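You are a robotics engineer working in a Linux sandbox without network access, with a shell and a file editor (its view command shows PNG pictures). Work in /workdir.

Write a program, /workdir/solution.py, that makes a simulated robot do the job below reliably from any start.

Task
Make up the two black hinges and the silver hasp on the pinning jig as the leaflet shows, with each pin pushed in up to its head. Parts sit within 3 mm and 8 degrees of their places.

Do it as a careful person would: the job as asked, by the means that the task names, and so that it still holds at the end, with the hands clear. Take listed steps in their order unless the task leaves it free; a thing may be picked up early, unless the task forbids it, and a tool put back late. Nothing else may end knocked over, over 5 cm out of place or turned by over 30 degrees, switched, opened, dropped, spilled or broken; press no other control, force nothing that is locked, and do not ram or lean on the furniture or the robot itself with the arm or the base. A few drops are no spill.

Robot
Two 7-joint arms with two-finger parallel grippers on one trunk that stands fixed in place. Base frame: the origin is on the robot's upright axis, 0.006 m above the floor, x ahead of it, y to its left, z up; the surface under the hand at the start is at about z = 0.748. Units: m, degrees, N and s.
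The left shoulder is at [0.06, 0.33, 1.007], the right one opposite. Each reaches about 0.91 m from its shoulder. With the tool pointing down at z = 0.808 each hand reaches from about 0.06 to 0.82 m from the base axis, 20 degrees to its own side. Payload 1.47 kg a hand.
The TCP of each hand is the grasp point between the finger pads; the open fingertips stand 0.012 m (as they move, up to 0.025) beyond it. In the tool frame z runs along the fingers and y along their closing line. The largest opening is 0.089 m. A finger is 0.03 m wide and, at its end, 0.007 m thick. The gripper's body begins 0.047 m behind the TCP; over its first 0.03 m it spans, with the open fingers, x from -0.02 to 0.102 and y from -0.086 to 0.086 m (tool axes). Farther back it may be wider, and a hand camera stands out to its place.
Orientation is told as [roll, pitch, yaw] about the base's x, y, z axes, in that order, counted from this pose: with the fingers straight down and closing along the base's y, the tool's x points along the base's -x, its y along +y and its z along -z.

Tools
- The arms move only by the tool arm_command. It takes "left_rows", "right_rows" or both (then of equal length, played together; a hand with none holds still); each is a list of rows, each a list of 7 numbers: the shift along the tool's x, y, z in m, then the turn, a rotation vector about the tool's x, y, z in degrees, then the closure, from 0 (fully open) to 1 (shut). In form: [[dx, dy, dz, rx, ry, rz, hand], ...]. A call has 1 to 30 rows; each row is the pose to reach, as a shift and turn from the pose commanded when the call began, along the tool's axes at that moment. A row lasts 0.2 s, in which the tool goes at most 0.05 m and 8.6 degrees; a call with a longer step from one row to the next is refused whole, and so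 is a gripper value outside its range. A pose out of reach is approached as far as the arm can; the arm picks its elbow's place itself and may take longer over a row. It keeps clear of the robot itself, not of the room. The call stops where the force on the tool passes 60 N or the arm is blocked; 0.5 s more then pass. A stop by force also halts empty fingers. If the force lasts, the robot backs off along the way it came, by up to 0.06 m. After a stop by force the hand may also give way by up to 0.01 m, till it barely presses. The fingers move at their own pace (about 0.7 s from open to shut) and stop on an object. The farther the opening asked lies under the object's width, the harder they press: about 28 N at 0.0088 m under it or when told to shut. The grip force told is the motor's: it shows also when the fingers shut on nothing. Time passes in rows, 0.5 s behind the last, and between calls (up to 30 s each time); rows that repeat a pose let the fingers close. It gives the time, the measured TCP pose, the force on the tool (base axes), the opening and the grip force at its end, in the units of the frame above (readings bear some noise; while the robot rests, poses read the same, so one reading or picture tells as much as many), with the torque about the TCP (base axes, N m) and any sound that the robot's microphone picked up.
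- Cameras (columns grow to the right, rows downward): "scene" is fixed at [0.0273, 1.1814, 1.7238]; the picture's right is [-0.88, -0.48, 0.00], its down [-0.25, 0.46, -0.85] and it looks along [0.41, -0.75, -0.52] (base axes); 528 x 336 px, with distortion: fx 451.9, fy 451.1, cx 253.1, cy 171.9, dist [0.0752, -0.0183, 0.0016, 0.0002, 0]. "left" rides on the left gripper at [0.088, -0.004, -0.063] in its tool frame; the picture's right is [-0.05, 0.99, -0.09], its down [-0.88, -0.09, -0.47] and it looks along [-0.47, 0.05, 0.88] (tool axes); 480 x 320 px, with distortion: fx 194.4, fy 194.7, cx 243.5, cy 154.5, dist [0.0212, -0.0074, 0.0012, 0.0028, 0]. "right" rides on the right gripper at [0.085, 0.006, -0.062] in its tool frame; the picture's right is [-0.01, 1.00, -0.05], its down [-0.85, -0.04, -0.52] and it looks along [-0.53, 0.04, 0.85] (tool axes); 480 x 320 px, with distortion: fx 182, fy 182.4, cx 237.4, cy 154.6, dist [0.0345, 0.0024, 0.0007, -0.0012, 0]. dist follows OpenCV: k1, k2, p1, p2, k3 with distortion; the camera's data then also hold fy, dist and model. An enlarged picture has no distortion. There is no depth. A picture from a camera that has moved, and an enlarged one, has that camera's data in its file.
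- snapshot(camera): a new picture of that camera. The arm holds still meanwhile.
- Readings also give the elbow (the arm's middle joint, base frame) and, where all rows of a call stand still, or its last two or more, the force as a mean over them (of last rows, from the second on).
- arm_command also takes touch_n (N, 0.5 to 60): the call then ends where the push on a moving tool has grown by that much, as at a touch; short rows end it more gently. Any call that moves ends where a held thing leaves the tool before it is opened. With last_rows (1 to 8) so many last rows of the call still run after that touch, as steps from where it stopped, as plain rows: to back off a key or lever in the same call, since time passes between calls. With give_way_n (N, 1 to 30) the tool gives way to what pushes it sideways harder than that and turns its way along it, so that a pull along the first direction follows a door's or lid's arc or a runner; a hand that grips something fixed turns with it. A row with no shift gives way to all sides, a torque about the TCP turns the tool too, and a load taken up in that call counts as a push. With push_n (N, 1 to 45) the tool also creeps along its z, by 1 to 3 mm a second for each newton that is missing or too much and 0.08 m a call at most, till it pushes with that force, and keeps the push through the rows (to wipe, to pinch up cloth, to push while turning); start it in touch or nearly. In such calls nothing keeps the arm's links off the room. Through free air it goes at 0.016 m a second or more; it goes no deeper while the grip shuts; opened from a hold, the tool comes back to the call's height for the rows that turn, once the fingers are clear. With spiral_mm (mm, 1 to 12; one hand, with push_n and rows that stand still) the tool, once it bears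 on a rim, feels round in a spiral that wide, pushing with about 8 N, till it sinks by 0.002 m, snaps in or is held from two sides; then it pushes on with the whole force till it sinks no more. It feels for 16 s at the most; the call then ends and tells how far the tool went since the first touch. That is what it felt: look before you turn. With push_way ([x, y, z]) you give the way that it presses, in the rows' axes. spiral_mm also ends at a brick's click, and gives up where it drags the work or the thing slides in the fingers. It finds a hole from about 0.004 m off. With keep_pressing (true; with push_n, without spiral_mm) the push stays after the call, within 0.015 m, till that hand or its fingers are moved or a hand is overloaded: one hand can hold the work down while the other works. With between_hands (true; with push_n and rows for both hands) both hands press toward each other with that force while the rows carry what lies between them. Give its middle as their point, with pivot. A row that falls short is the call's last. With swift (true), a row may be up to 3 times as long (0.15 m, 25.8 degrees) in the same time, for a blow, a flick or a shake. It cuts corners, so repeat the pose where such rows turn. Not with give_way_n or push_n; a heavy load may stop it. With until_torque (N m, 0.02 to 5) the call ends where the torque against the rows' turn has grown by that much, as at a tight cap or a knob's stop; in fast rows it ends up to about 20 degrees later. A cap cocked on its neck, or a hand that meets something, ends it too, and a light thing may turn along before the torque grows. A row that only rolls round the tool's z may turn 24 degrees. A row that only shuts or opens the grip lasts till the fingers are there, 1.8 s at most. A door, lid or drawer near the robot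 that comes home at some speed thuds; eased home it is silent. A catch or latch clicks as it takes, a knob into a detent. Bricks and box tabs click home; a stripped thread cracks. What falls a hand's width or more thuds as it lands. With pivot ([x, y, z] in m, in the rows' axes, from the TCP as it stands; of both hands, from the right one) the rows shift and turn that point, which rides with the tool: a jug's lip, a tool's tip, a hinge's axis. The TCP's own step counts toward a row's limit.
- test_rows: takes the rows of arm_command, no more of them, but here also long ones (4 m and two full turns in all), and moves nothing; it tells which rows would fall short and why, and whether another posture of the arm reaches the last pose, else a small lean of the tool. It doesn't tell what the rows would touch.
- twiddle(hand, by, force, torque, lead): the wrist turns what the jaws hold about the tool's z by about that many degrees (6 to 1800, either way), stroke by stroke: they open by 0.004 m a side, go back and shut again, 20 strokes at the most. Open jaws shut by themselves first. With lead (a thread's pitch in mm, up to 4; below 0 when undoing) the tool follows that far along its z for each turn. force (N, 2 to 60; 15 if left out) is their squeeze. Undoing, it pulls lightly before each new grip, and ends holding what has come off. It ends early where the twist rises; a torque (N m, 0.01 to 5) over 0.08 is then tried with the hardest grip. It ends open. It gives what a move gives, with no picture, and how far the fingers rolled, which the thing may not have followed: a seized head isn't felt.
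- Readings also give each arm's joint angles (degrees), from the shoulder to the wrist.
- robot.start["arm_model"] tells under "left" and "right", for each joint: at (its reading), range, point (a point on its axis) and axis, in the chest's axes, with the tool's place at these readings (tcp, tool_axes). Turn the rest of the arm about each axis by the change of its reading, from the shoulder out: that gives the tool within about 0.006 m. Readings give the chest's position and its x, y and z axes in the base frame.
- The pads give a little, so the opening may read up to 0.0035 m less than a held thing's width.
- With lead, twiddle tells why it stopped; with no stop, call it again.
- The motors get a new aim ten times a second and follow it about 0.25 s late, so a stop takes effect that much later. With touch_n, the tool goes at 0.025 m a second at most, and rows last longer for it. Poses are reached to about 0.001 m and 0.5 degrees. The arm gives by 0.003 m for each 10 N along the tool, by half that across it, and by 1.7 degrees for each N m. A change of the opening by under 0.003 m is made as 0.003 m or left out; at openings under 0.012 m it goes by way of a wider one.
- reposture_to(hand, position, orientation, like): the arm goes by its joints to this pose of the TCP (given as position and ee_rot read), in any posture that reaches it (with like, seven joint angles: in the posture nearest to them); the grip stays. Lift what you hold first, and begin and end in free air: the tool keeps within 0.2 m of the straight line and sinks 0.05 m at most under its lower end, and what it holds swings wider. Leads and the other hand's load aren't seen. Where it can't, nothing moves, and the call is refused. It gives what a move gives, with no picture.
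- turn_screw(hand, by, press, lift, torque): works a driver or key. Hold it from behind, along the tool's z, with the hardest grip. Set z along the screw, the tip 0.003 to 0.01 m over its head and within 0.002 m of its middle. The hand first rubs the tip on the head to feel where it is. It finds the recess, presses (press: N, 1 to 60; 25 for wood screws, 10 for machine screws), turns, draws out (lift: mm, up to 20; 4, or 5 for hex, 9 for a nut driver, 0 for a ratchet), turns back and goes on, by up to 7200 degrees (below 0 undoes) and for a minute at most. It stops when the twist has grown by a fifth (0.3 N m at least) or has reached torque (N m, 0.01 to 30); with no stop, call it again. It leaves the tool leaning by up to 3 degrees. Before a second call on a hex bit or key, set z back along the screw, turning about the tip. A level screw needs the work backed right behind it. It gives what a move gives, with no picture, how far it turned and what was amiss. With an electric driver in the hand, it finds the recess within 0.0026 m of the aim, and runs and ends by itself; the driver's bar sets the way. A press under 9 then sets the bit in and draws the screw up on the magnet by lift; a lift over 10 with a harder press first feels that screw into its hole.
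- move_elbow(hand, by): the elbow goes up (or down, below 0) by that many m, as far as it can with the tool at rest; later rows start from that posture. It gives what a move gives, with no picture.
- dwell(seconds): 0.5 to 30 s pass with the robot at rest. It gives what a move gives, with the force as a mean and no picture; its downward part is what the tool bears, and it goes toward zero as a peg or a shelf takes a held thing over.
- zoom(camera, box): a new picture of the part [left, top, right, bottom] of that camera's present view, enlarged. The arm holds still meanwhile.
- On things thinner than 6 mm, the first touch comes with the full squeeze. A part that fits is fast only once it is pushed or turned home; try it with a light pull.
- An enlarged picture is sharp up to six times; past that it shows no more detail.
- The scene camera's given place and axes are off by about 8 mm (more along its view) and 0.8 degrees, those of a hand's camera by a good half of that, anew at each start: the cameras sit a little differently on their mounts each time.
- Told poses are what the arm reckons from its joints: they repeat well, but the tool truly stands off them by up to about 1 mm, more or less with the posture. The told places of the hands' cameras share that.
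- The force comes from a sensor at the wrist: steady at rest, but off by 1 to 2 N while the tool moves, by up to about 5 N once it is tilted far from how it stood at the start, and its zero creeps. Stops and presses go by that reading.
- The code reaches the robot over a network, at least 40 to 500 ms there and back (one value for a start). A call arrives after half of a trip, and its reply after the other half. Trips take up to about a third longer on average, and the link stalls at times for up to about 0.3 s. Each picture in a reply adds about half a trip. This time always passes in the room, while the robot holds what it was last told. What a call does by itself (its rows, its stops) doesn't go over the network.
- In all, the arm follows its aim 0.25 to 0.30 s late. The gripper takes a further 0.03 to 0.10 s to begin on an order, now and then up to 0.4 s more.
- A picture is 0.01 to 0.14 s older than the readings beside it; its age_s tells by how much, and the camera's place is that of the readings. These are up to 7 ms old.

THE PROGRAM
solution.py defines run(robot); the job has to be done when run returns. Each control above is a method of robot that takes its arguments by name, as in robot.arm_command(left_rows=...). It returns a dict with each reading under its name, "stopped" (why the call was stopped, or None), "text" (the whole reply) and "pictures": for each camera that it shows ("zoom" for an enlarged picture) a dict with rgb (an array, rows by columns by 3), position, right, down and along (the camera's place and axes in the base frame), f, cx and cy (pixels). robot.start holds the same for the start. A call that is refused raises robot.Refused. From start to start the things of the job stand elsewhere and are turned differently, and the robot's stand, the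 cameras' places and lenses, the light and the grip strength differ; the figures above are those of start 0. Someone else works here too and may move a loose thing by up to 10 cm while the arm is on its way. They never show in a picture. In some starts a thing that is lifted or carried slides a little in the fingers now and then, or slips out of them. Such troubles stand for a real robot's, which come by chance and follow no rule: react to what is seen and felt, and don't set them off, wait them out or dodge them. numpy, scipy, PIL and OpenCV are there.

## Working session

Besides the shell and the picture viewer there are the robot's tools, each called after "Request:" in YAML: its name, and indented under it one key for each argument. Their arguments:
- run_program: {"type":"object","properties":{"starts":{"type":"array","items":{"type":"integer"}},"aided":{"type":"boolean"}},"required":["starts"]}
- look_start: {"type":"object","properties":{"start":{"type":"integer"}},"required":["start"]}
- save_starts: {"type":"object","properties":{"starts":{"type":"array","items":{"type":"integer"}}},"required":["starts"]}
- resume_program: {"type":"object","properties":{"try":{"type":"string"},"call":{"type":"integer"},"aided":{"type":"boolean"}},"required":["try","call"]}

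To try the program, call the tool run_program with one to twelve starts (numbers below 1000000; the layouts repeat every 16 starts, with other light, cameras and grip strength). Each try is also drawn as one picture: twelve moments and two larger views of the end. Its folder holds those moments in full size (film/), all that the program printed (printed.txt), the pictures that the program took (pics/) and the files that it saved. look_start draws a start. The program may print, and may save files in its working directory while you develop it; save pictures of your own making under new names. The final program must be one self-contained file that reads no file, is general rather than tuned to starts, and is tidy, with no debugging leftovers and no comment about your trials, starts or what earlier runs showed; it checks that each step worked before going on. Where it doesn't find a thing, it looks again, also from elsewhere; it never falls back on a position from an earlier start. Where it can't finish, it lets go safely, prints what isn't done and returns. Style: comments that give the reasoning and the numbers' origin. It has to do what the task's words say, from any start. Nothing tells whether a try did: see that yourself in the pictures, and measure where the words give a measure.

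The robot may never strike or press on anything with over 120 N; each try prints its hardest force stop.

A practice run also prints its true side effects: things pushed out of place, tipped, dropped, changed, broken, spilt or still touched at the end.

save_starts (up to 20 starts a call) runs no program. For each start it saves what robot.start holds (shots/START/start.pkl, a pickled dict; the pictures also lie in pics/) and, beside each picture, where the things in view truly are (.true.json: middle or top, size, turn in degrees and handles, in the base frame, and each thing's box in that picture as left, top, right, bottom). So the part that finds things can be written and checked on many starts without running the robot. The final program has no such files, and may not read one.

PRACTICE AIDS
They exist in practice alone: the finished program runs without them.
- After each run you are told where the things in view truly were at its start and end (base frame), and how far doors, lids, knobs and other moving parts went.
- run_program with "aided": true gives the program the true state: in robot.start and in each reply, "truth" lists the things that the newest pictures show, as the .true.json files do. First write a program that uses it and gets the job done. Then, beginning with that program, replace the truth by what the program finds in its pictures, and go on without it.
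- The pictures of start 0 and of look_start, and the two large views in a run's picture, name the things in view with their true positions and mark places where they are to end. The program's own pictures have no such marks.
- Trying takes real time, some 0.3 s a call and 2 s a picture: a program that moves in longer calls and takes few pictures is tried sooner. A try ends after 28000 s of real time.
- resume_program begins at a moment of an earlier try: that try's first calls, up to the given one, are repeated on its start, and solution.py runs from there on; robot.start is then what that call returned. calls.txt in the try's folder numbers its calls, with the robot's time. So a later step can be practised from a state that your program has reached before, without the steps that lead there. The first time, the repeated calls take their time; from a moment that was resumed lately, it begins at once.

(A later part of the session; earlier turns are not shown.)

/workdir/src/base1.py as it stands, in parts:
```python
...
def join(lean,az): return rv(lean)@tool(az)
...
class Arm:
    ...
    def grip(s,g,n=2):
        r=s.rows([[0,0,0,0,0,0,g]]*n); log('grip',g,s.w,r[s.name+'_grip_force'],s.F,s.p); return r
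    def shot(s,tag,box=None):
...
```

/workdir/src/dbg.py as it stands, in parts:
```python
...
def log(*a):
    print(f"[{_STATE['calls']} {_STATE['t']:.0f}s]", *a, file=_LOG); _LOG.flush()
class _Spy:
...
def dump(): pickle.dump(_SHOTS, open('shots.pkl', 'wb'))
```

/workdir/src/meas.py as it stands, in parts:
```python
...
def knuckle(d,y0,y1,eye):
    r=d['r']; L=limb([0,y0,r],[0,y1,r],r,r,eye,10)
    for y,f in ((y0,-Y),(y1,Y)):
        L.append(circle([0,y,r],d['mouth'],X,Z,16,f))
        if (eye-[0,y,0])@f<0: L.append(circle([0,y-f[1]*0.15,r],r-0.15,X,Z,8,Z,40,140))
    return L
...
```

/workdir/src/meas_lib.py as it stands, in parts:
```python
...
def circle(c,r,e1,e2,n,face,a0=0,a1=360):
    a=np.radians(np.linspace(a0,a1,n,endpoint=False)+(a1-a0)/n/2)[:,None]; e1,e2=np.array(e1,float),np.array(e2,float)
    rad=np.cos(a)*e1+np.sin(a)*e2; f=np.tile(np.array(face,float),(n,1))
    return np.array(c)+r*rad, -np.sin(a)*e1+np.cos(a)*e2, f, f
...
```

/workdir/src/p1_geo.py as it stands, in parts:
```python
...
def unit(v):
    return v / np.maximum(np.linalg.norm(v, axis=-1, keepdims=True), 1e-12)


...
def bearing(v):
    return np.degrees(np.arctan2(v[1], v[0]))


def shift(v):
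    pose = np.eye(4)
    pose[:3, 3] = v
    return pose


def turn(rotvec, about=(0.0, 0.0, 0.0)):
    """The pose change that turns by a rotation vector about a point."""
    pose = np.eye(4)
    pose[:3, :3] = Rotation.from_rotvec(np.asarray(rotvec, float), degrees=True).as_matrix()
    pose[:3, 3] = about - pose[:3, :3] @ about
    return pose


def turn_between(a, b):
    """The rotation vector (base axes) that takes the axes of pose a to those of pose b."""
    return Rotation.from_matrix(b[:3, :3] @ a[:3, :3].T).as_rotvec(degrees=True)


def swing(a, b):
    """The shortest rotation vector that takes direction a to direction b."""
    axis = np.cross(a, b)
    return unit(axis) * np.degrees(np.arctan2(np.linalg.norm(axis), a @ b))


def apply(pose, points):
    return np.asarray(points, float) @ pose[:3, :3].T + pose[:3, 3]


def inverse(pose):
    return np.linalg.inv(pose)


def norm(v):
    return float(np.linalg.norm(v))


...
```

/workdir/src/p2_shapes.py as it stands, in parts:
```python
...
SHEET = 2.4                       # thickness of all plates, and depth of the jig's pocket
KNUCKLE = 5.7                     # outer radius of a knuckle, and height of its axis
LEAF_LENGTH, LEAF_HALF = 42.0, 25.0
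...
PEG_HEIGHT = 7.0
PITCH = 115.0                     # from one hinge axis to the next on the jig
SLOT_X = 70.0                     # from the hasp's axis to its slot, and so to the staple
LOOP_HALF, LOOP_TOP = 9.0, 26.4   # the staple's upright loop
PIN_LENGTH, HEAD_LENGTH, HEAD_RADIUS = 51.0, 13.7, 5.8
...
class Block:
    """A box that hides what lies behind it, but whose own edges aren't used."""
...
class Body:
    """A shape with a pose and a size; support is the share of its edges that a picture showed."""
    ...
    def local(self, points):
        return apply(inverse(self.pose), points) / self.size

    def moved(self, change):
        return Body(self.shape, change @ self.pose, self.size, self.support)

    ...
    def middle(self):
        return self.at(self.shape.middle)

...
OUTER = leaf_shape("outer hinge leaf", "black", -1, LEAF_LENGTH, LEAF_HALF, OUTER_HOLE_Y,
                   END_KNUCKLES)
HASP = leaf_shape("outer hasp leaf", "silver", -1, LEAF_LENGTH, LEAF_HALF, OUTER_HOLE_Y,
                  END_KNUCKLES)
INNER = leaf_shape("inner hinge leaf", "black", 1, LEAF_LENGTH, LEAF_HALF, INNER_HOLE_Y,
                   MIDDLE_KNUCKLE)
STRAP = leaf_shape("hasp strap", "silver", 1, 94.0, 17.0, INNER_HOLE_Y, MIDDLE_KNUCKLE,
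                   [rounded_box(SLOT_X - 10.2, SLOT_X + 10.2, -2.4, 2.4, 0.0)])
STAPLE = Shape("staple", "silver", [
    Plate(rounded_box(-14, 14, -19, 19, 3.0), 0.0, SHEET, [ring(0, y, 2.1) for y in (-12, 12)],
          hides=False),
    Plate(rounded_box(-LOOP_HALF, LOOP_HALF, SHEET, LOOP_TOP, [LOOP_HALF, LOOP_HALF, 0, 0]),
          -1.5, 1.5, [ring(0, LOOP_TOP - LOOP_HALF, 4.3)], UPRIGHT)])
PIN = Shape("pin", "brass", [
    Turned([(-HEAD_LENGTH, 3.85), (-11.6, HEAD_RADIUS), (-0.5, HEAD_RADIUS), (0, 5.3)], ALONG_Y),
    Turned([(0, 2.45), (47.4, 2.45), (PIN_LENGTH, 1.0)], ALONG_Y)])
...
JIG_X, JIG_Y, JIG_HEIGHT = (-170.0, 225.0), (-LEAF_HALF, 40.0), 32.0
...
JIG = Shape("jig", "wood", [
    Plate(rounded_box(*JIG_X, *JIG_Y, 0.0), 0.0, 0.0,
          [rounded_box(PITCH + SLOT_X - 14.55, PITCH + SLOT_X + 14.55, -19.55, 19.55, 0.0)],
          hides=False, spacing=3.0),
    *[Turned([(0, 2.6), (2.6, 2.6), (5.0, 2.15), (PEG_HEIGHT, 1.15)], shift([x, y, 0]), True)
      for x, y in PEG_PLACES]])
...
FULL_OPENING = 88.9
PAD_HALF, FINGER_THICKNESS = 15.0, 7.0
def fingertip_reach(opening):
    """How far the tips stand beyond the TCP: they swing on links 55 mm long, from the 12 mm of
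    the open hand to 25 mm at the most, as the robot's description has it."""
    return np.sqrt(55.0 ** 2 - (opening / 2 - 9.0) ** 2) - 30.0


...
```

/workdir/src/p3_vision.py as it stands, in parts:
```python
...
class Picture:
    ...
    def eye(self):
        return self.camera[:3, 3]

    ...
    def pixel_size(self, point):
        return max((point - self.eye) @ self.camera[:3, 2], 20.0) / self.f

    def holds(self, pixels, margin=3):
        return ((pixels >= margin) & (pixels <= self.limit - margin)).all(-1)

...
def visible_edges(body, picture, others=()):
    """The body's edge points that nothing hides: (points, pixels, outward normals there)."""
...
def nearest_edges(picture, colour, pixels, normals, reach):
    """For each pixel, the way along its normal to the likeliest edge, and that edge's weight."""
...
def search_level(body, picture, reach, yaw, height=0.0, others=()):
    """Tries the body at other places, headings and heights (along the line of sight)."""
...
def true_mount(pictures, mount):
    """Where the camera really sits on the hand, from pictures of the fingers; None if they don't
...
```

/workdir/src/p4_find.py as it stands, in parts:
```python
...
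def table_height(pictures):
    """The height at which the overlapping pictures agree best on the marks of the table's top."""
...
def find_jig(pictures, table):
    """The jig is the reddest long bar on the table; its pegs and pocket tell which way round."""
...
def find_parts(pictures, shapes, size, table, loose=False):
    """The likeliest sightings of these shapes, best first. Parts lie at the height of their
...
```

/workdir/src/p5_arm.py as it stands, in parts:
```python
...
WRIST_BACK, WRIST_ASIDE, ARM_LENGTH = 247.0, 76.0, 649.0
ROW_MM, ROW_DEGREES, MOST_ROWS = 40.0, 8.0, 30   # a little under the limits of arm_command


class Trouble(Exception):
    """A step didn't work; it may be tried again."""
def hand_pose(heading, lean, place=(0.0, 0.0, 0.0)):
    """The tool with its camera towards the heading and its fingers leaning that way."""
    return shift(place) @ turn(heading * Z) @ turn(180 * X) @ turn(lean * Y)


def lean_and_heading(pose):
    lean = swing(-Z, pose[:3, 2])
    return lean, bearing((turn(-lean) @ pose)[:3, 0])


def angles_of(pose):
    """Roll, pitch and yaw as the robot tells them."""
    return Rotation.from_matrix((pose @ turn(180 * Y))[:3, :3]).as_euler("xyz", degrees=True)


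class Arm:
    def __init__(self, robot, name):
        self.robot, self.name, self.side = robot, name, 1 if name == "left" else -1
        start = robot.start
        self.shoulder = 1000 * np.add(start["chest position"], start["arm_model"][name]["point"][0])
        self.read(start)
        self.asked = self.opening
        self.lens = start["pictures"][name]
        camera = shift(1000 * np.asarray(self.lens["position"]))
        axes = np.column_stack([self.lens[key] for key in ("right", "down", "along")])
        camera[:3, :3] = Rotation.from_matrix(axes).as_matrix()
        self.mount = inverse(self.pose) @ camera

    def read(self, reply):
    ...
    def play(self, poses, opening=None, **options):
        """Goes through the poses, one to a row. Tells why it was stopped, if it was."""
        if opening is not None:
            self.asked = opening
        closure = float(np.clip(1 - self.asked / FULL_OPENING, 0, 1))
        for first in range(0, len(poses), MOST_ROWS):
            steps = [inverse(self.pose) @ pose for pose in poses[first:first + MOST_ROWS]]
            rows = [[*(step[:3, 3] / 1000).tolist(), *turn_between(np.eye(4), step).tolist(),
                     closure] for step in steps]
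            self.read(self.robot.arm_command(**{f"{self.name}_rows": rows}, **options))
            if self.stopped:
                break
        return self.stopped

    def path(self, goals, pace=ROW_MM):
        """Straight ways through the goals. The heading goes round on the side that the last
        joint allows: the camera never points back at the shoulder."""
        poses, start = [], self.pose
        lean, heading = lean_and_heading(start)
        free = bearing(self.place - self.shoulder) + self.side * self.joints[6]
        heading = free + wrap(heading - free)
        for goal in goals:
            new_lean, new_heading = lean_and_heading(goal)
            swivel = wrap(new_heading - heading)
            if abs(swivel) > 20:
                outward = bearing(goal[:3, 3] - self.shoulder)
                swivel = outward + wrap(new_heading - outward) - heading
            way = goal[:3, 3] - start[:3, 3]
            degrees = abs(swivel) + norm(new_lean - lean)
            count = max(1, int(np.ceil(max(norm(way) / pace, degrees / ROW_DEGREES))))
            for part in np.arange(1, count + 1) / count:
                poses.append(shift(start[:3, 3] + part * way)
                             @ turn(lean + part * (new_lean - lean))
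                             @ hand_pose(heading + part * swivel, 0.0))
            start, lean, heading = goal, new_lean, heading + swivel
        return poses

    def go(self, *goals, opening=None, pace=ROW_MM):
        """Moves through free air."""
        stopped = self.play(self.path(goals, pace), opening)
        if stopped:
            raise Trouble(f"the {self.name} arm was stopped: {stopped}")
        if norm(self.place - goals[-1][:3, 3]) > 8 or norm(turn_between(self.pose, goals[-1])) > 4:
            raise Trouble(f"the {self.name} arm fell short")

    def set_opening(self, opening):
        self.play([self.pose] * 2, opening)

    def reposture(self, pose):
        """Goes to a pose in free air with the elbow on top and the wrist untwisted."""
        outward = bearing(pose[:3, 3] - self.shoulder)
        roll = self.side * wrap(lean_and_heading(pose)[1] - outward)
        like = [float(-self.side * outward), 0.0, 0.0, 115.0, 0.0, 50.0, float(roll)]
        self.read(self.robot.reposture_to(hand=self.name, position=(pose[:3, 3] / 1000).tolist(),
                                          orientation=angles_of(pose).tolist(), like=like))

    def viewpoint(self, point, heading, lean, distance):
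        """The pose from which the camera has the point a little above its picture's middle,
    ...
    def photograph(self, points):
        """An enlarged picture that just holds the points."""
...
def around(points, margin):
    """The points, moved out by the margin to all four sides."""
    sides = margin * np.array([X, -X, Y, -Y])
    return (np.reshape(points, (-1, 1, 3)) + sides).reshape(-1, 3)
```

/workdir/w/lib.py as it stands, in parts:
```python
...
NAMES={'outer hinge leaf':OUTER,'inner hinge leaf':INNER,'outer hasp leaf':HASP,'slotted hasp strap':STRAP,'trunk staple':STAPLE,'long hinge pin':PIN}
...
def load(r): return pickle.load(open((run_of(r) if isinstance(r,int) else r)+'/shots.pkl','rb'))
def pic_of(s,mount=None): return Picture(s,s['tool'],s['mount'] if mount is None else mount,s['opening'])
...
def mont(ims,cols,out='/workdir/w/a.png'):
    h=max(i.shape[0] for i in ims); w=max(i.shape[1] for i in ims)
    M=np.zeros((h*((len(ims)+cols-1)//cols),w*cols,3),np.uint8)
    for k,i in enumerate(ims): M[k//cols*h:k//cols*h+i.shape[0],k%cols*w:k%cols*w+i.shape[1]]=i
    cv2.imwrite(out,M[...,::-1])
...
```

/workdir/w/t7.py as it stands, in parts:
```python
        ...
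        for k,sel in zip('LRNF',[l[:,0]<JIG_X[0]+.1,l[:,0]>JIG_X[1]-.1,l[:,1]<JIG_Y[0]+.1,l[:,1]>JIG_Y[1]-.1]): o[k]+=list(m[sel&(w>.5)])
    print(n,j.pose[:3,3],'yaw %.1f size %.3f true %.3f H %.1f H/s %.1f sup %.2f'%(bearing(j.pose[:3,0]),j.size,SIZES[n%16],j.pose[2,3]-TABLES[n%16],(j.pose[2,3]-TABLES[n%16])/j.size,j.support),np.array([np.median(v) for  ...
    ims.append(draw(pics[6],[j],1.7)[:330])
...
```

```bash
cd /workdir; python - <<'E'
s=open('src/p5_arm.py').read()
s=s.replace("self.asked = self.opening\n        self.lens","self.aim, self.asked = self.pose, self.opening   # what the arm and fingers were last told\n        self.lens")
s=s.replace('''            steps = [inverse(self.pose) @ pose for pose in poses[first:first + MOST_ROWS]]
''','''            steps = [inverse(self.aim) @ pose for pose in poses[first:first + MOST_ROWS]]
''')
s=s.replace('''            if self.stopped:
                break
        return self.stopped
''','''            self.aim = poses[first + len(steps) - 1]
            give = 3.0 + 0.4 * norm(self.force)   # the arm's play, and its 3 mm for each 10 N
            if self.stopped or norm(self.place - self.aim[:3, 3]) > give:
                self.aim = self.pose
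            if self.stopped:
                break
        return self.stopped
''')
s=s.replace("poses, start = [], self.pose","poses, start = [], self.aim")
s=s.replace("stopped = self.play(self.path(goals, pace), opening)","stopped = self.play(self.path(goals, pace) + [goals[-1]], opening)")
s=s.replace('''        self.play([self.pose] * 2, opening)
''','''        self.play([self.aim] * 2, opening)

    def settle(self, goal, tolerance=0.3):
        """Brings the fingertips exactly to a pose in free air. The joints stop a little short in
        whichever way they last went, so each try comes in by the same slanting way, and only the
        aim is corrected."""
        aim, tips = goal, [0, 0, fingertip_reach(self.opening)]
        for _ in range(4):
            self.go(*[shift(part * RUN_UP) @ aim for part in (1.0, 1.0, 0.5, 0.2, 0.0)])
            miss = norm(apply(goal, tips) - apply(self.pose, tips))
            log('   settle', apply(self.pose, tips) - apply(goal, tips), turn_between(goal, self.pose))
            if miss < tolerance and norm(turn_between(self.pose, goal)) < tolerance:
                break
            aim = goal @ inverse(self.pose) @ aim

    def feel(self, way, force=TOUCH, pace=1.0):
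        """Moves by the way, a pace to a row, until something pushes back. Tells if it did."""
        count = max(2, int(np.ceil(norm(way) / pace)))
        poses = [shift(way * (i + 1) / count) @ self.aim for i in range(count)]
        return bool(self.play(poses, touch_n=float(force)))

    def back_off(self, way, pace=8.0):
        self.go(shift(way) @ self.aim, pace=pace)
''')
s=s.replace('''                                          orientation=angles_of(pose).tolist(), like=like))
''','''                                          orientation=angles_of(pose).tolist(), like=like))
        self.aim = self.pose
''')
s=s.replace('''of arm_command
''','''of arm_command
RUN_UP = np.array([-3.0, 3.0, 6.0])              # several times the arm's play of 0.5 mm
TOUCH = 2.5                                      # N; the reading is off by up to 2 N in motion
''')
open('src/p5_arm.py','w').write(s)
E
cat > src/p6_job.py <<'E'
# ---------------------------------------------------------------------------------------------
# The job.
# ---------------------------------------------------------------------------------------------

# The leaflet's steps, each with the place of the part's origin on the jig.
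STEPS = [(STAPLE, (PITCH + SLOT_X, 0.0, -SHEET))]
for _x, _leaves in ((-PITCH, (OUTER, INNER)), (0.0, (OUTER, INNER)), (PITCH, (HASP, STRAP))):
    STEPS += [(leaf, (_x, 0.0, 0.0)) for leaf in _leaves] + [(PIN, (_x, -LEAF_HALF, KNUCKLE))]

# The jig lies too far out for an upright hand, so the fingers lean the way the pins go in and
# close along the jig. Given are the width held and where the pads' lowest corners go. A leaf is
# pinched by a knuckle, between its plate and the knuckle's axis; the staple by its loop; a pin
# by its head, so far back that the pads stay clear of the knuckle.
GRIPS = {OUTER: (2 * KNUCKLE, (0.0, -20.0, 3.3)), HASP: (2 * KNUCKLE, (0.0, -20.0, 3.3)),
         INNER: (2 * KNUCKLE, (0.0, -1.5, 3.3)), STRAP: (2 * KNUCKLE, (0.0, -1.5, 3.3)),
         STAPLE: (2 * LOOP_HALF, (0.0, -2.0, 6.5)), PIN: (2 * HEAD_RADIUS, (0.0, -11.0, -3.0))}
LEANS = (20.0, 25.0, 30.0, 35.0, 40.0)
CLEARANCE = 5.0   # between each open finger and the part


def grip_on(body, lean, reverse=False):
    """The tool's pose in the frame of the body that it holds."""
    width, corner = GRIPS[body.shape]
    lowest = np.array([-PAD_HALF, 0.0, fingertip_reach(width * body.size)])
    grip = hand_pose(90.0, lean, body.size * np.array(corner)) @ shift(-lowest)
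    centre = -HEAD_LENGTH / 2 * body.size * Y * (body.shape is PIN)
    return turn(180 * Z, centre) @ grip if reverse else grip


def on_jig(jig, shape, place):
    return Body(shape, jig.pose @ shift(jig.size * np.array(place)), jig.size, 1.0)


class Job:
    def __init__(self, robot):
        self.robot, self.arms = robot, [Arm(robot, "left"), Arm(robot, "right")]
        self.high = np.mean([arm.place[2] for arm in self.arms])
        self.jig, self.loose, self.done = None, [], []

    @property
    def size(self):
        return self.jig.size

    @property
    def table(self):
        return self.jig.pose[2, 3] - JIG_HEIGHT * self.size

    def other(self, arm):
        return self.arms[arm is self.arms[0]]

    # --- Getting about ---

    def travel(self, arm, goal, opening=None):
        """Goes up, across and down, high enough to carry a part over the staple on the jig."""
        self.park(self.other(arm))
        cruise = self.table + (JIG_HEIGHT + LOOP_TOP) * self.size + 50
        via = [shift(Z * (cruise - pose[2, 3])) @ pose for pose in (arm.aim, goal)
               if pose[2, 3] < cruise and norm((goal - arm.aim)[:2, 3]) > 15]
        arm.go(*via, goal, opening=opening)
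        log('   at', arm.name, arm.place, arm.joints, arm.elbow)

    def park(self, arm):
        rest = hand_pose(0.0, 20.0, (500.0, 340.0 * arm.side, self.high - 30))
        if norm(arm.place - rest[:3, 3]) > 20:
            arm.go(shift(Z * np.clip(rest[2, 3] - arm.place[2], 0, 80)) @ arm.aim, rest)
            if abs(arm.joints[2]) > 25 or abs(arm.joints[4]) > 25:
                arm.reposture(rest)

    # --- Looking ---

    def survey(self):
        pictures = []
        for arm in self.arms:
            for x, y, left, top in ((665, 120, -80, -75), (665, 350, -60, -75),
                                    (500, 120, -80, -62), (500, 350, -60, -62)):
                arm.go(hand_pose(0.0, 20.0, (x, y * arm.side, self.high)), opening=14.0)
                box = np.array([[left, top, 100], [left + 160, top + 105, 100]]) * [-arm.side, 1, 1]
                pictures.append(arm.photograph(apply(arm.pose @ arm.mount, box)))
        return pictures

    def calibrate(self, arm):
        for x, y in ((560, 300), (500, 250), (620, 220)):
            arm.go(hand_pose(0.0, 20.0, (x, y * arm.side, self.high - 60)))
            pictures = []
            for opening in (FULL_OPENING, 55.0, 20.0):
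                arm.set_opening(opening)
                tip, half = fingertip_reach(opening), opening / 2 + 16
                box = Block([-24, 26], [-half, half], [tip - 28, tip + 10])
                pictures.append(arm.photograph(apply(arm.pose, box.hull)))
            mount = true_mount(pictures, arm.mount)
            if mount is not None:
                arm.mount = mount
                return
        raise Trouble(f"the {arm.name} camera doesn't show its fingers")

    def see_jig(self, picture, others=()):
        """The jig, as this picture has it."""
        others = [*others, *[on_jig(self.jig, *step) for step in self.done]]
        jig = search_level(self.jig, picture, 3.0, 0.0, others=others)
        jig = fit(jig, [picture], others, height=1.0, yaw=0.3)
        log('   jig', self.jig.local(jig.pose[:3, 3]), turn_between(self.jig.pose, jig.pose)[2:], 'sup %.2f' % jig.support)
        if jig.support < 0.4:
            raise Trouble("the jig isn't where it was")
        return jig

    def measure_jig(self):
        """Both hands touch the jig's top and look at it from there. The touch tells how far the
        camera is from the top, and so the picture tells the kit's size."""
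        seen = []
        for arm in self.arms:
            lowest = np.array([-PAD_HALF, 0.0, fingertip_reach(14.0)])
            spots = [self.jig.pose @ hand_pose(90.0, lean, self.size * np.array([x, -17.0, 0.0]))
                     @ shift(-lowest) for x in (-PITCH, 0.0, PITCH) for lean in LEANS]
            spot = max(spots, key=lambda pose: self.ease(arm, pose))
            if self.ease(arm, spot) < 0:
                continue
            self.travel(arm, shift(14 * Z) @ spot, opening=14.0)
            if not arm.feel(-24 * Z):
                raise Trouble("the jig's top isn't where the pictures put it")
            top = min(apply(arm.pose, lowest + side * 14 * Y)[2] for side in (-1, 1))
            log('touch', top, arm.force, self.jig.pose[2, 3])
            arm.back_off(10 * Z)
            picture = arm.photograph(around(apply(spot, lowest) + 22 * self.jig.pose[:3, 1], 48))
            jig = self.see_jig(picture)
            scale = (picture.eye[2] - top) / (picture.eye[2] - jig.pose[2, 3])
            seen.append(Body(JIG, shift((scale - 1) * (jig.pose[:3, 3] - picture.eye)) @ jig.pose,
                             scale * jig.size))
            log('size', seen[-1].size, seen[-1].pose[:3, 3], bearing(jig.pose[:3, 0]))
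        if not seen:
            raise Trouble("the jig is out of reach")
        heading = bearing(sum(jig.pose[:3, 0] for jig in seen))
        self.jig = Body(JIG, shift(np.mean([jig.pose[:3, 3] for jig in seen], axis=0))
                        @ turn(heading * Z), np.mean([jig.size for jig in seen]))

    def prepare(self):
        for arm in self.arms:
            arm.reposture(hand_pose(0.0, 20.0, (600.0, 300.0 * arm.side, self.high)))
        for arm in self.arms:
            self.calibrate(arm)
        pictures = self.survey()
        self.jig = find_jig(pictures, table_height(pictures))
        log('jig', self.jig.pose[:3, 3], self.jig.size, self.jig.support)
        self.measure_jig()
        self.loose = find_parts(pictures, list(GRIPS), self.size, self.table)
        for b in self.loose: log('  part', _b(b))

    def ease(self, arm, pose):
        """How well the arm can work at this pose and above it; below 0 it can't."""
        slack = min(arm.slack(shift(height * Z) @ pose) for height in (0.0, 90.0))
        lean, outward = lean_and_heading(pose)[0], unit((pose[:3, 3] - arm.shoulder) * [1, 1, 0])
        awkward = abs(lean @ outward) + abs(norm(lean) - 27.0)
        return slack if slack < 0 else min(slack, 40.0) / (1 + awkward / 20)

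    def look_at(self, arm, body, reach, yaw, tilt=0.0):
        picture = arm.photograph(around(body.corners, reach + 6))
        body = search_level(body, picture, reach, yaw, reach / 2)
        body = fit(body, [picture], tilt=tilt)
        log('  look', _b(body))
        return body

    def pick(self, arm, body, grip):
        width = GRIPS[body.shape][0] * self.size
        self.travel(arm, shift(55 * Z) @ body.pose @ grip, opening=width + 2 * CLEARANCE)
        body = self.look_at(arm, body, 12.0, 8.0)
        if body.support < 0.6:
            raise Trouble("not there")
        hover = (body.shape.hull[:, 2].max() - GRIPS[body.shape][1][2]) * self.size + 4
        arm.go(shift(hover * Z) @ body.pose @ grip)
        body = self.look_at(arm, body, 2.0, 0.0)
        arm.settle(shift(hover * Z) @ body.pose @ grip, 0.4)
        if arm.feel(-hover * Z, pace=2.0):
            log('   touched', arm.force)
        log('   grip miss', arm.place - (body.pose @ grip)[:3, 3], arm.force)
        held = body.moved(inverse(arm.pose))
        arm.set_opening(0.0)
        log('   gripped', arm.opening, width, arm.force, _STATE['reply'][arm.name + '_grip_force'])
        if not width - 3.5 < arm.opening < width + 1.5:
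            raise Trouble("missed")
        arm.back_off(20 * Z)
        return held

    def see_held(self, arm, held, picture):
        body = fit(held.moved(arm.pose), [picture], tilt=5.0, reach=8.0)
        body = fit(body, [picture], tilt=5.0)
        log('  held', _b(body), 'slid', body.middle - held.moved(arm.pose).middle, turn_between(held.moved(arm.pose).pose, body.pose))
        return body.moved(inverse(arm.pose))

    def seat(self, arm, held, place):
        shape = held.shape
        hover = self.size * {STRAP: LOOP_TOP - SHEET, STAPLE: SHEET}.get(shape, PEG_HEIGHT) + 4
        goal = on_jig(self.jig, shape, place)
        self.travel(arm, shift((hover + 8) * Z) @ goal.pose @ inverse(held.pose))
        for _ in range(2):
            body = held.moved(arm.pose)
            picture = arm.photograph(around(np.vstack([body.corners, goal.corners]), 16))
            held = self.see_held(arm, held, picture)
            goal = on_jig(self.see_jig(picture, [held.moved(arm.pose)]), shape, place)
            arm.settle(shift(hover * Z) @ goal.pose @ inverse(held.pose), 0.2)
        touched = arm.feel(-(hover + 1.5) * Z, pace=1.2)
        log('   seat', touched, goal.local(held.moved(arm.pose).pose[:3, 3]), arm.force)
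        arm.set_opening(GRIPS[shape][0] * self.size + 2 * CLEARANCE)
        arm.back_off(30 * Z)
        self.done.append((shape, place))
        picture = arm.photograph(around(goal.corners, 16))
        goal = on_jig(self.see_jig(picture), shape, place)
        body = fit(goal, [picture], tilt=5.0)
        log('  placed', _b(body), goal.local(body.pose[:3, 3]), turn_between(goal.pose, body.pose))

    def step(self, shape, place):
        goal = on_jig(self.jig, shape, place)
        count = sum(s is shape for s, _ in STEPS) - sum(s is shape for s, _ in self.done)
        options = []
        for body in [body for body in self.loose if body.shape is shape][:count]:
            for arm, lean, half in itertools.product(self.arms, LEANS, (0, 180 * (shape is STAPLE))):
                grip, turned = grip_on(body, lean), body.moved(turn(half * Z, body.middle))
                options.append((min(self.ease(arm, b.pose @ grip) for b in (turned, goal)), arm, body, turned, grip))
        ease, arm, body, turned, grip = max(options, key=lambda option: option[0])
        log('STEP', shape.name, ease, arm.name, norm(lean_and_heading(grip)[0]))
        self.loose.remove(body)
        held = self.pick(arm, turned, grip)
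        if shape is PIN:
            self.pin(arm, held, place)
        else:
            self.seat(arm, held, place)

    def pin(self, arm, held, place):
        goal = on_jig(self.jig, PIN, place)
        way = self.jig.pose[:3, 1]
        back = shift(-(PIN_LENGTH * self.size + 5) * way)
        self.travel(arm, back @ goal.pose @ inverse(held.pose))
        for _ in range(2):
            body = held.moved(arm.pose)
            picture = arm.photograph(around(np.vstack([body.corners, goal.corners]), 6))
            b = fit(body, [picture], tilt=0.0, height=0.0); log('  pin', _b(b), b.middle - body.middle)
            self.see_held(arm, held, picture)
            held = b.moved(inverse(arm.pose))
            goal = on_jig(self.see_jig(picture, [held.moved(arm.pose)]), PIN, place)
            arm.settle(back @ goal.pose @ inverse(held.pose), 0.2)
        for _ in range(24):
            touched = arm.feel(3 * way, force=15)
            log('   push', touched, goal.local(held.moved(arm.pose).pose[:3, 3]), arm.force @ goal.pose[:3, :3], arm.opening)
            if norm(arm.force) > 25: break
        picture = arm.photograph(around(goal.corners, 16))
        arm.back_off(-0.3 * norm(arm.force) * way)
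        arm.set_opening(GRIPS[PIN][0] * self.size + 2 * CLEARANCE)
        arm.back_off(30 * Z)
        self.done.append((PIN, place))
        picture = arm.photograph(around(goal.corners, 16))


def run(robot):
    robot = _Spy(robot)
    job = Job(robot)
    try:
        job.prepare()
        for shape, place in STEPS[:4]:
            job.step(shape, place)
    except Exception:
        log(traceback.format_exc())
    dump()
E
cat >> src/dbg.py <<'E'
_NAMES = {OUTER: 'outer hinge leaf', INNER: 'inner hinge leaf', HASP: 'outer hasp leaf', STRAP: 'slotted hasp strap', STAPLE: 'trunk staple', PIN: 'long hinge pin'}
def _b(b):
    s = '%s %s yaw %.1f tilt %.1f sup %.2f' % (b.shape.name, b.middle.round(1), bearing(b.pose[:3, 0]), norm(swing(Z, b.pose[:3, 2])), b.support)
    T = [t for t in _STATE['truth'] or [] if t['name'] == _NAMES.get(b.shape)]
    if T:
        t = min(T, key=lambda t: norm(1000 * np.array(t['centre']) - b.middle))
        if norm(1000 * np.array(t['centre']) - b.middle) < 30: s += ' | err %s yaw %s tilt %s' % ((b.middle - 1000 * np.array(t['centre'])).round(1), t.get('yaw'), t.get('tilt'))
    return s
_fit = fit
def fit(body, pictures, others=(), **kw):
    b = _fit(body, pictures, others, **kw)
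    for p in pictures:
        if hasattr(p, 'index') and _SHOTS[p.index]['tag'] != 'survey':
            _SHOTS[p.index]['fits'].append((b.shape.name, b.pose, b.size, b.support, [(o.shape.name, o.pose, o.size) for o in others], p.camera))
    return b
E
cat > w/v.py <<'E'
from lib import *
import re
# v.py run regex|indices cols scale
r=sys.argv[1]; r=r if '/' in r else sorted(glob.glob(f'/workdir/runs/*_start{r}'))[-1]
S=load(r); SH={s.name:s for s in [*NAMES.values(),JIG]}; ims=[]; k=float(sys.argv[4])
if sys.argv[2]=='list': print(' '.join(f"{i}:{s['tag']}@{s['call']}" for i,s in enumerate(S))); sys.exit()
m=re.fullmatch(r'c(\d+)-(\d+)',sys.argv[2])
for i,s in enumerate(S):
    if (int(m[1])<=s['call']<=int(m[2])) if m else (re.fullmatch(sys.argv[2],s['tag']) or re.fullmatch(sys.argv[2],str(i))):
        p=pic_of(s); im=cv2.resize((255*(p.rgb/255)**0.75).astype(np.uint8),None,fx=k,fy=k,interpolation=cv2.INTER_CUBIC); txt=f"{i} {s['tag']} c{s['call']} {s['hand'][0]}"
        for j,(name,pose,size,sup,oth,cam) in enumerate({f[0]:f for f in s['fits']}.values()):
            if name not in SH or len(sys.argv)>5: continue
            p.camera=cam; b=Body(SH[name],pose,size); _,px,nr=visible_edges(b,p,[Body(SH[o[0]],o[1],o[2]) for o in oth if o[0] in SH]); txt+=' %.2f'%sup
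            if not len(px): continue
            ps=p.pixel_size(b.middle); mm,w=nearest_edges(p,b.shape.colour,px,nr,max(1.5,.5/ps))
            for q,g in zip(px,(np.abs(mm)<max(.9,.25/ps))&(w>0.3)): cv2.circle(im,tuple(np.round(((q+.5)*k-.5)*16).astype(int)),10,[(0,255,255),(255,255,0),(255,0,255)][j%3] if g else (255,0,0),-1,cv2.LINE_AA,4)
        cv2.putText(im,txt,(4,14),0,0.45,(255,255,0)); ims.append(im)
mont(ims,int(sys.argv[3]))
E
cat > build.sh <<'E'
#!/bin/bash
# dev build: library + hooks + job (+ extras) -> solution.py
cd /workdir/src
cat p1_geo.py p2_shapes.py p3_vision.py p4_find.py p5_arm.py dbg.py p6_job.py "$@" > ../solution.py
python -m py_compile ../solution.py
E
./build.sh
```

```text
(no output)
```

Request:
run_program:
  starts: [22]
  aided: true

```text
start 22: the program ran to its end; ended at 265 s after 172 calls; force stops 0; side effects: none; picture: runs/010_start22/film.png
truly, at the start (base frame, m): outer hinge leaf middle [0.641, 0.228, 0.748], turned -146.0 degrees; inner hinge leaf middle [0.583, -0.262, 0.748], turned -87.0 degrees; long hinge pin middle [0.557, -0.014, 0.749], turned -58.0 degrees; outer hinge leaf middle [0.578, 0.185, 0.748], turned -146.0 degrees; inner hinge leaf middle [0.587, -0.34, 0.748], turned -87.0 degrees; long hinge pin middle [0.576, -0.045, 0.749], turned -58.0 degrees; outer hasp leaf middle [0.705, 0.27, 0.748], turned -146.0 degrees; slotted hasp strap middle [0.593, -0.443, 0.748], turned -87.0 degrees; long hinge pin middle [0.596, -0.077, 0.749], turned -58.0 degrees; trunk staple middle [0.512, -0.315, 0.735], turned 134.0 degrees; outer leaf board middle [0.643, 0.229, 0.733], turned -146.0 degrees; pin board middle [0.592, -0.068, 0.737], turned -58.0 degrees; large thumb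 nut middle [0.633, 0.424, 0.739], turned -107.0 degrees; inner leaf board middle [0.588, -0.362, 0.733], turned -87.0 degrees; large thumb nut middle [0.648, 0.472, 0.739], turned -107.0 degrees; back stop middle [0.71, 0.477, 0.747], turned -107.0 degrees
truly, at the end (base frame, m): outer hinge leaf middle [0.642, 0.228, 0.748], turned -146.0 degrees; inner hinge leaf middle [0.736, 0.004, 0.757], turned -99.0 degrees; long hinge pin middle [0.557, -0.014, 0.749], turned -58.0 degrees; outer hinge leaf middle [0.74, 0.037, 0.757], turned -98.0 degrees; inner hinge leaf middle [0.587, -0.34, 0.748], turned -87.0 degrees; long hinge pin middle [0.731, 0.022, 0.757], turned -99.0 degrees; outer hasp leaf middle [0.705, 0.27, 0.748], turned -146.0 degrees; slotted hasp strap middle [0.593, -0.443, 0.748], turned -87.0 degrees; long hinge pin middle [0.596, -0.077, 0.749], turned -58.0 degrees; trunk staple middle [0.7, -0.248, 0.76], turned 82.0 degrees; pin board middle [0.592, -0.068, 0.737], turned -58.0 degrees; leaflet middle [0.849, -0.17, 0.847], turned -99.0 degrees; outer leaf board middle [0.643, 0.229, 0.733], turned -146.0 degrees; large thumb nut middle [0.633, 0.424, 0.739], turned -107.0 degrees; large thumb nut middle [0.648, 0.472, 0.739], turned -107.0 degrees; spacer sleeve middle [0.662, 0.519, 0.742], turned -107.0 degrees
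```

```bash
cd /workdir; cat $(ls -d runs/*_start22 | tail -1)/log.txt | cut -c1-220
```

```text
[32 37s] jig [719.06 -82.2  749.75] 0.9050306004788125 0.7075645756457565
[34 45s]    at left [720.6  21.5 791.3] [31.1 49.2 -6.4 83.2 -8.2 24.6 26.7] [ 281.9  203.  1159. ]
[35 48s] touch 751.8246561480971 [-0.7 -0.2  0.7] 749.7483087713575
[37 50s]    jig [0.33 2.47 1.95] [-0.28] sup 0.91
[37 50s] size 0.9028475149365156 [721.38 -82.58 751.82] -98.06189845232015
[39 56s]    at right [ 691.2 -183.   792. ] [ 21.2  35.8  -8.3 106.9 -17.1  15.   38.4] [ 262. -260. 1214.]
[40 59s] touch 751.4918463204907 [ 1.6 -0.5  0.2] 749.7483087713575
[42 60s]    jig [-0.25  2.57  1.44] [0.07] sup 0.93
[42 60s] size 0.9020757797147745 [721.47 -82.66 751.49] -97.70664893176878
[42 60s]   part staple [ 508.1 -314.9  737.6] yaw 133.9 tilt 0.0 sup 0.99 | err [-3.9  0.1  2.6] yaw 134.0 tilt 0
[42 60s]   part outer hinge leaf [639.8 227.5 746.1] yaw -146.5 tilt 0.0 sup 0.98 | err [-1.2 -0.5 -1.9] yaw -146.0 tilt 0
[42 60s]   part outer hinge leaf [577.9 186.6 746.6] yaw -146.5 tilt 0.0 sup 0.98 | err [-0.1  1.6 -1.4] yaw -146.0 tilt 0
[42 60s]   part inner hinge leaf [ 578.1 -261.6  746.7] yaw -86.6 tilt 0.0 sup 0.97 | err [-4.9  0.4 -1.3] yaw -87.0 tilt 0
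[42 60s]   part inner hinge leaf [ 582.9 -339.4  747.1] yaw -86.7 tilt 0.0 sup 0.97 | err [-4.1  0.6 -0.9] yaw -87.0 tilt 0
[42 60s]   part hasp strap [ 589.4 -442.4  745.9] yaw -86.5 tilt 0.0 sup 0.91 | err [-3.6  0.6 -2.1] yaw -87.0 tilt 0
[42 60s]   part pin [574.6 -45.  745.4] yaw -57.6 tilt 0.0 sup 0.87 | err [-1.4  0.  -3.6] yaw -58.0 tilt 91
[42 60s]   part pin [594.5 -76.5 745.9] yaw -57.9 tilt 0.0 sup 0.87 | err [-1.5  0.5 -3.1] yaw -58.0 tilt 91
[42 60s]   part outer hasp leaf [702.7 270.2 747.9] yaw -146.3 tilt 0.0 sup 0.83 | err [-2.3  0.2 -0.1] yaw -146.0 tilt 0
[42 60s]   part pin [554.8 -12.9 745.5] yaw -56.5 tilt 0.0 sup 0.70 | err [-2.2  1.1 -3.5] yaw -58.0 tilt 91
[42 60s]   part pin [ 763.9 -302.6  746. ] yaw 170.5 tilt 0.0 sup 0.68
[42 60s]   part pin [803.  504.9 746.9] yaw -17.2 tilt 0.0 sup 0.68
[42 60s]   part pin [ 774.4 -231.4  746. ] yaw 171.3 tilt 0.0 sup 0.59
[42 60s] STEP staple 20.675329064432702 right 25.0
[43 74s]    at right [ 508.3 -313.4  816. ] [-64.9  10.8  64.4 146.1  35.   13.7 -79. ] [ 136.  -380.1 1291. ]
[44 74s]   look staple [ 510.1 -315.4  735. ] yaw -46.2 tilt 0.0 sup 0.89 | err [-1.9 -0.4 -0. ] yaw 134.0 tilt 0
[46 76s]   look staple [ 510.3 -314.8  734.4] yaw -46.2 tilt 0.0 sup 0.89 | err [-1.7  0.2 -0.6] yaw 134.0 tilt 0
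[47 78s]    settle [-0.75  0.24  0.48] [-0.    0.13 -0.29]
[48 80s]    settle [-0.41  0.3   0.58] [-0.    0.13  0.21]
[49 81s]    settle [ 0.64  0.2  -0.81] [-0.07 -0.06 -0.37]
[50 83s]    settle [-0.02  0.07  0.29] [-0.07 -0.06  0.13]
[51 86s]    grip miss [-0.13  0.08 -0.35] [0.8 0.8 0. ]
[52 87s]    gripped 16.400000000000002 16.24430965186161 [1.2 0.9 0.3] 27.8
[54 92s]    at right [ 699.9 -248.7  798.5] [ 14.2  34.4  -7.2 108.5 -14.2  13.9  30.1] [ 263.9 -285.  1219.2]
[55 92s]   held staple [ 699.3 -248.8  776.2] yaw -98.1 tilt 0.8 sup 0.89 | err [-0.7  0.2  0.2] yaw 82.0 tilt 0 slid [ 0.62 -0.06  0.32] [ 0.19  0.78 -0.02]
[55 92s]    jig [ 0.51 -0.22 -0.16] [0.19] sup 0.97
[56 94s]    settle [-0.79 -0.46 -0.05] [-0.16  0.22 -0.42]
[57 96s]    settle [0.3  0.66 0.13] [ 0.15 -0.22  0.15]
[58 97s]    settle [ 0.13 -0.17 -0.05] [-0.16  0.22  0.08]
[59 99s]    settle [ 0.36 -0.15  0.01] [ 0.16 -0.13  0.05]
[60 99s]   held staple [ 699.2 -248.6  767.4] yaw -97.6 tilt 0.1 sup 0.91 | err [-0.8  0.4 -0.6] yaw 82.0 tilt 1 slid [-0.02  0.02 -0.05] [-0.1   0.    0.01]
[60 99s]    jig [ 0.28  0.09 -0.32] [0.13] sup 0.96
[61 101s]    settle [-0.22 -0.02 -0.16] [-0.26  0.22 -0.35]
[62 103s]    settle [-0.47 -0.41  0.1 ] [ 0.06 -0.12  0.12]
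[63 105s]    settle [ 0.43 -0.11 -0.1 ] [ 0.06 -0.12  0.12]
[64 106s]    settle [ 0.47  0.45 -0.02] [-0.1   0.   -0.26]
[65 108s]    seat False [-0.46  0.25 -1.17] [ 1.  -0.4  0. ]
[68 111s]    jig [ 0.22  0.03 -0.06] [0.01] sup 0.96
[68 111s]   placed staple [ 698.9 -247.8  760.2] yaw -98.0 tilt 0.8 sup 0.90 | err [-1.1  0.2  0.2] yaw 82.0 tilt 0 [-0.42  0.13 -1.23] [-0.01  0.85 -0.15]
[68 111s] STEP outer hinge leaf 20.885318494772406 left 25.0
[70 116s]    at left [555.4 189.4 827.9] [ 27.9  13.7 -14.5 130.6  51.1  25.6 -87. ] [ 171.   285.9 1280.2]
[71 116s]   look outer hinge leaf [577.3 184.5 747.6] yaw -146.5 tilt 0.0 sup 0.94 | err [-0.7 -0.5 -0.4] yaw -146.0 tilt 0
[73 118s]   look outer hinge leaf [577.2 184.3 747.5] yaw -146.6 tilt 0.0 sup 0.96 | err [-0.8 -0.7 -0.5] yaw -146.0 tilt 0
[74 120s]    settle [-0.01  0.51 -0.65] [ 0.15 -0.23  0.18]
[75 122s]    settle [-0.14  0.45  0.35] [-0.1   0.15 -0.33]
[76 124s]    settle [ 0.09 -0.79 -0.55] [ 0.15 -0.23  0.18]
[77 126s]    settle [-0.16  0.3   0.05] [-0.1   0.15  0.17]
[78 128s]    grip miss [-0.43  0.83  0.38] [-0.5 -0.3  0.6]
[79 129s]    gripped 10.4 10.288062779512353 [-0.4 -0.3  0.8] 28.1
[81 133s]    at left [720.   22.7 801. ] [ 53.4  55.1 -35.9  82.1  35.8  29.6   0.5] [ 241.9  136.  1139.9]
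[82 133s]   held outer hinge leaf [737.9  36.8 773.6] yaw -98.1 tilt 0.6 sup 0.90 | err [-1.1 -0.2 -0.4] yaw -98.0 tilt 0 slid [-0.08  0.03 -0.36] [ 0.26  0.33 -0.15]
[82 133s]    jig [-0.26  0.38  0.42] [-0.1] sup 0.95
[83 135s]    settle [-0.48  0.79 -1.12] [ 0.04  0.06 -0.21]
[84 137s]    settle [ 0.23 -0.42  0.68] [0.04 0.06 0.29]
[85 139s]    settle [-0.25  0.03 -0.57] [ 0.36 -0.29 -0.14]
[86 140s]    settle [0.22 0.49 0.58] [ 0.04  0.06 -0.21]
[87 140s]   held outer hinge leaf [738.8  37.  767.9] yaw -98.2 tilt 0.4 sup 0.92 | err [-1.2  0.  -1.1] yaw -98.0 tilt 1 slid [ 0.01  0.02 -0.12] [0.05 0.29 0.01]
[87 140s]    jig [-0.27 -0.03  0.43] [-0.19] sup 0.94
[88 142s]    settle [-0.51  0.49 -0.86] [ 0.41  0.   -0.03]
[89 144s]    settle [ 0.49 -0.08  0.09] [ 0.02 -0.25 -0.1 ]
[90 146s]    settle [-0.28  0.41 -0.18] [-0.29  0.2  -0.08]
[91 148s]    settle [ 0.5  -0.11  0.49] [-0.07 -0.24  0.45]
[92 150s]    seat False [ 0.29  0.66 -0.63] [-0.6  0.   1.1]
[95 153s]    jig [-0.09 -0.03  0.27] [-0.21] sup 0.95
[95 153s]   placed outer hinge leaf [738.5  36.6 756.4] yaw -97.8 tilt 0.5 sup 0.90 | err [-1.5 -0.4 -0.6] yaw -97.0 tilt 0 [-0.22  0.33 -0.58] [-0.23 -0.45  0.32]
[95 153s] STEP inner hinge leaf 19.831617046801213 right 29.999999999999996
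[98 161s]    at right [ 575.4 -244.8  828.7] [ 19.9  13.4 -14.9 139.9 -31.2  -3.4  34.5] [ 174.8 -302.8 1280. ]
[99 161s]   look inner hinge leaf [ 580.6 -262.   747.4] yaw -86.5 tilt 0.0 sup 0.99 | err [-2.4 -0.  -0.6] yaw -87.0 tilt 0
[101 162s]   look inner hinge leaf [ 581.2 -261.7  747.2] yaw -86.6 tilt 0.0 sup 0.97 | err [-1.8  0.3 -0.8] yaw -87.0 tilt 0
[102 164s]    settle [-0.47  0.84  0.53] [-0.17 -0.11  0.02]
[103 166s]    settle [ 0.41 -0.24 -0.83] [ 0.16  0.21 -0.48]
[104 168s]    settle [-0.31 -0.32  0.41] [-0.17 -0.01  0.22]
[105 170s]    settle [0.23 0.49 0.23] [-0.17 -0.11  0.22]
[106 171s]    grip miss [-0.01  0.2   0.14] [ 0.8  0.2 -0.6]
[107 173s]    gripped 10.4 10.288062779512353 [ 0.9  0.3 -0.4] 27.6
[109 177s]    at right [735.3  20.2 800.9] [ 37.5  56.2 -10.5  69.6 -19.6  33.4  55.6] [ 282.  -171.9 1127.1]
[110 177s]   held inner hinge leaf [734.1   3.6 774.4] yaw -98.4 tilt 2.4 sup 0.86 | err [-0.9 -0.4 -0.6] yaw -98.0 tilt 0 slid [ 0.44 -0.02  0.48] [-0.18  2.21 -0.23]
[110 177s]    jig [-0.37  0.72 -0.17] [0.07] sup 0.95
[111 179s]    settle [ 1.3  -0.17 -1.14] [-0.15 -0.12 -0.13]
[112 181s]    settle [-0.43  0.27  0.47] [ 0.24  0.24 -0.11]
[113 182s]    settle [ 0.2  -0.27 -0.44] [-0.15 -0.12 -0.13]
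[114 184s]    settle [-0.39  0.32  0.76] [-0.15 -0.12  0.27]
[115 184s]   held inner hinge leaf [733.5   4.5 766.9] yaw -97.3 tilt 1.7 sup 0.88 | err [-1.5 -0.5 -1.1] yaw -97.0 tilt 2 slid [-0.2   0.03 -0.82] [-1.29 -0.8   0.21]
[115 184s]    jig [-0.18  0.72 -0.19] [0.07] sup 0.97
[116 186s]    settle [ 0.9  -0.62 -0.66] [-0.1   0.11 -0.08]
[117 188s]    settle [-0.3   0.58 -0.16] [-0.1   0.11 -0.08]
[118 190s]    settle [ 0.33 -0.51  0.21] [ 0.19 -0.23 -0.07]
[119 191s]    settle [-0.7   0.48  0.04] [-0.1   0.11 -0.08]
[120 194s]    seat False [-0.17  0.17 -0.36] [ 0.7 -0.3  1.3]
[123 197s]    jig [-0.48  0.82  0.28] [0.13] sup 1.00
[123 197s]   placed inner hinge leaf [734.    4.5 757.8] yaw -97.3 tilt 4.5 sup 0.71 | err [-1.   0.5  0.8] yaw -98.0 tilt 0 [ 0.23  0.11 -0.25] [-4.01 -2.03  0.55]
[123 197s] STEP pin 21.67805265605282 right 25.0
[124 200s]    at right [554.5 -56.5 826.5] [ 10.5  19.9  16.3 128.4 -17.4   8.1   9.3] [ 202.  -289.2 1264.9]
[125 200s]   look pin [574.7 -45.4 748.4] yaw -57.5 tilt 0.0 sup 0.98 | err [-1.3 -0.4 -0.6] yaw -58.0 tilt 91
[127 201s]   look pin [575.2 -45.3 748.6] yaw -57.5 tilt 0.0 sup 0.97 | err [-0.8 -0.3 -0.4] yaw -58.0 tilt 91
[128 203s]    settle [0.66 0.44 0.48] [-0.11  0.17 -0.38]
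[129 205s]    settle [-0.28  0.14 -0.95] [ 0.18 -0.12  0.17]
[130 207s]    settle [-0.42  0.2  -0.04] [-0.16  0.25  0.12]
[131 208s]    settle [ 1.   -0.27  0.55] [ 0.11 -0.17 -0.38]
[132 210s]    grip miss [ 0.69 -0.46  0.08] [ 1.2  0.3 -0.3]
[133 211s]    gripped 10.8 10.468555108977482 [ 1.   0.4 -0.4] 28.1
[135 216s]    at right [657.   30.3 781.7] [ 40.8  46.9  -8.4  87.  -22.8  30.2  62.5] [ 254.1 -172.8 1169.1]
[136 216s]   pin pin [680.7  27.5 755.4] yaw -97.5 tilt 0.2 sup 0.95 | err [-0.3 -0.5 -0.6] yaw -97.0 tilt 91 [ 0.51 -0.27 -0.  ]
[136 216s]   held pin [680.6  27.5 754.9] yaw -97.4 tilt 2.1 sup 0.94 | err [-0.4 -0.5 -1.1] yaw -97.0 tilt 91 slid [ 0.42 -0.23 -0.51] [0.27 1.96 0.6 ]
[136 216s]    jig [-0.51  0.85 -1.63] [0.18] sup 0.94
[137 218s]    settle [ 0.84 -0.47 -0.3 ] [-0.08  0.11 -0.3 ]
[138 220s]    settle [-0.45 -0.17 -0.7 ] [-0.08  0.11  0.2 ]
[139 221s]    settle [-0.15  0.73 -0.1 ] [-0.08  0.11  0.2 ]
[140 223s]    settle [ 0.4  -0.5   0.17] [ 0.13 -0.33 -0.38]
[141 223s]   pin pin [680.3  27.7 755.6] yaw -98.2 tilt 0.4 sup 0.94 | err [-0.7 -0.3 -0.4] yaw -98.0 tilt 91 [-0.07 -0.04 -0.  ]
[141 223s]   held pin [680.2  27.8 754.5] yaw -98.1 tilt 1.7 sup 0.96 | err [-0.8 -0.2 -1.5] yaw -98.0 tilt 91 slid [-0.11  0.03 -1.07] [0.27 1.94 0.03]
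[141 223s]    jig [-0.7   0.69 -1.52] [0.15] sup 0.94
[142 225s]    settle [ 0.84 -0.38 -0.49] [-0.08  0.11 -0.37]
[143 227s]    settle [0.45 0.21 0.01] [-0.08  0.11  0.13]
[144 229s]    settle [-0.45 -0.39  0.41] [-0.08  0.11  0.13]
[145 230s]    settle [ 0.22  0.38 -1.02] [ 0.13 -0.32  0.06]
[146 232s]    push False [ -0.2  -53.14  -0.71] [-0.07  0.5  -0.7 ] 10.8
[147 233s]    push False [ -0.25 -49.45  -0.6 ] [ 0.34  0.45 -0.8 ] 10.8
[148 234s]    push False [ -0.6  -46.82  -0.37] [ 0.64 -1.02 -0.1 ] 10.8
[149 236s]    push False [ -0.33 -45.27  -0.94] [ 0.78 -2.01 -0.1 ] 10.8
[150 237s]    push False [ -0.56 -42.5   -1.19] [ 1.14 -3.18  0.2 ] 10.8
[151 239s]    push False [ -1.1  -40.28  -2.09] [ 1.41 -4.45 -0.  ] 10.8
[152 240s]    push False [ -0.85 -37.23  -2.2 ] [ 0.79 -4.33 -0.2 ] 10.8
[153 241s]    push False [ -0.9  -34.33  -1.98] [ 0.79 -5.04  0.1 ] 10.8
[154 243s]    push False [ -0.8  -30.17  -1.87] [ 1.37 -4.86  0.2 ] 10.8
[155 244s]    push False [ -1.11 -27.13  -1.88] [ 1.98 -6.39  1.1 ] 10.8
[156 246s]    push False [ -0.92 -25.21  -1.77] [ 1.53 -5.34  0.2 ] 10.8
[157 247s]    push False [ -0.64 -21.48  -1.55] [ 1.7  -5.82  0.5 ] 10.8
[158 248s]    push False [ -0.99 -18.06  -1.22] [ 1.5  -6.56  0.8 ] 10.8
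[159 250s]    push False [ -1.12 -16.05  -1.13] [ 1.56 -7.76  1.2 ] 10.8
[160 251s]    push False [ -0.86 -13.28  -1.04] [  4.27 -12.14   4.1 ] 10.8
[161 252s]    push False [ -1.2  -12.71  -1.08] [  5.82 -14.65   4.9 ] 10.8
[162 254s]    push False [ -0.93 -11.71  -0.89] [  5.97 -17.25   6.1 ] 10.8
[163 255s]    push False [-0.71 -9.44 -0.48] [  9.26 -21.35   7.9 ] 10.8
[164 257s]    push False [-0.32  0.77  0.18] [ 3.84 -9.67  3.7 ] 10.8
[165 258s]    push False [-0.47  0.81  0.14] [  6.31 -16.     5.9 ] 10.8
[166 259s]    push False [-1.02  0.81  0.08] [  8.48 -21.56   8.8 ] 10.8
[167 261s]    push False [-1.46  1.82 -0.51] [  8.99 -25.32   8.3 ] 10.8
```

```bash
cd /workdir
cd w; python v.py 22 'seat|pin' 4 0.85
```

```text
(no output)
```

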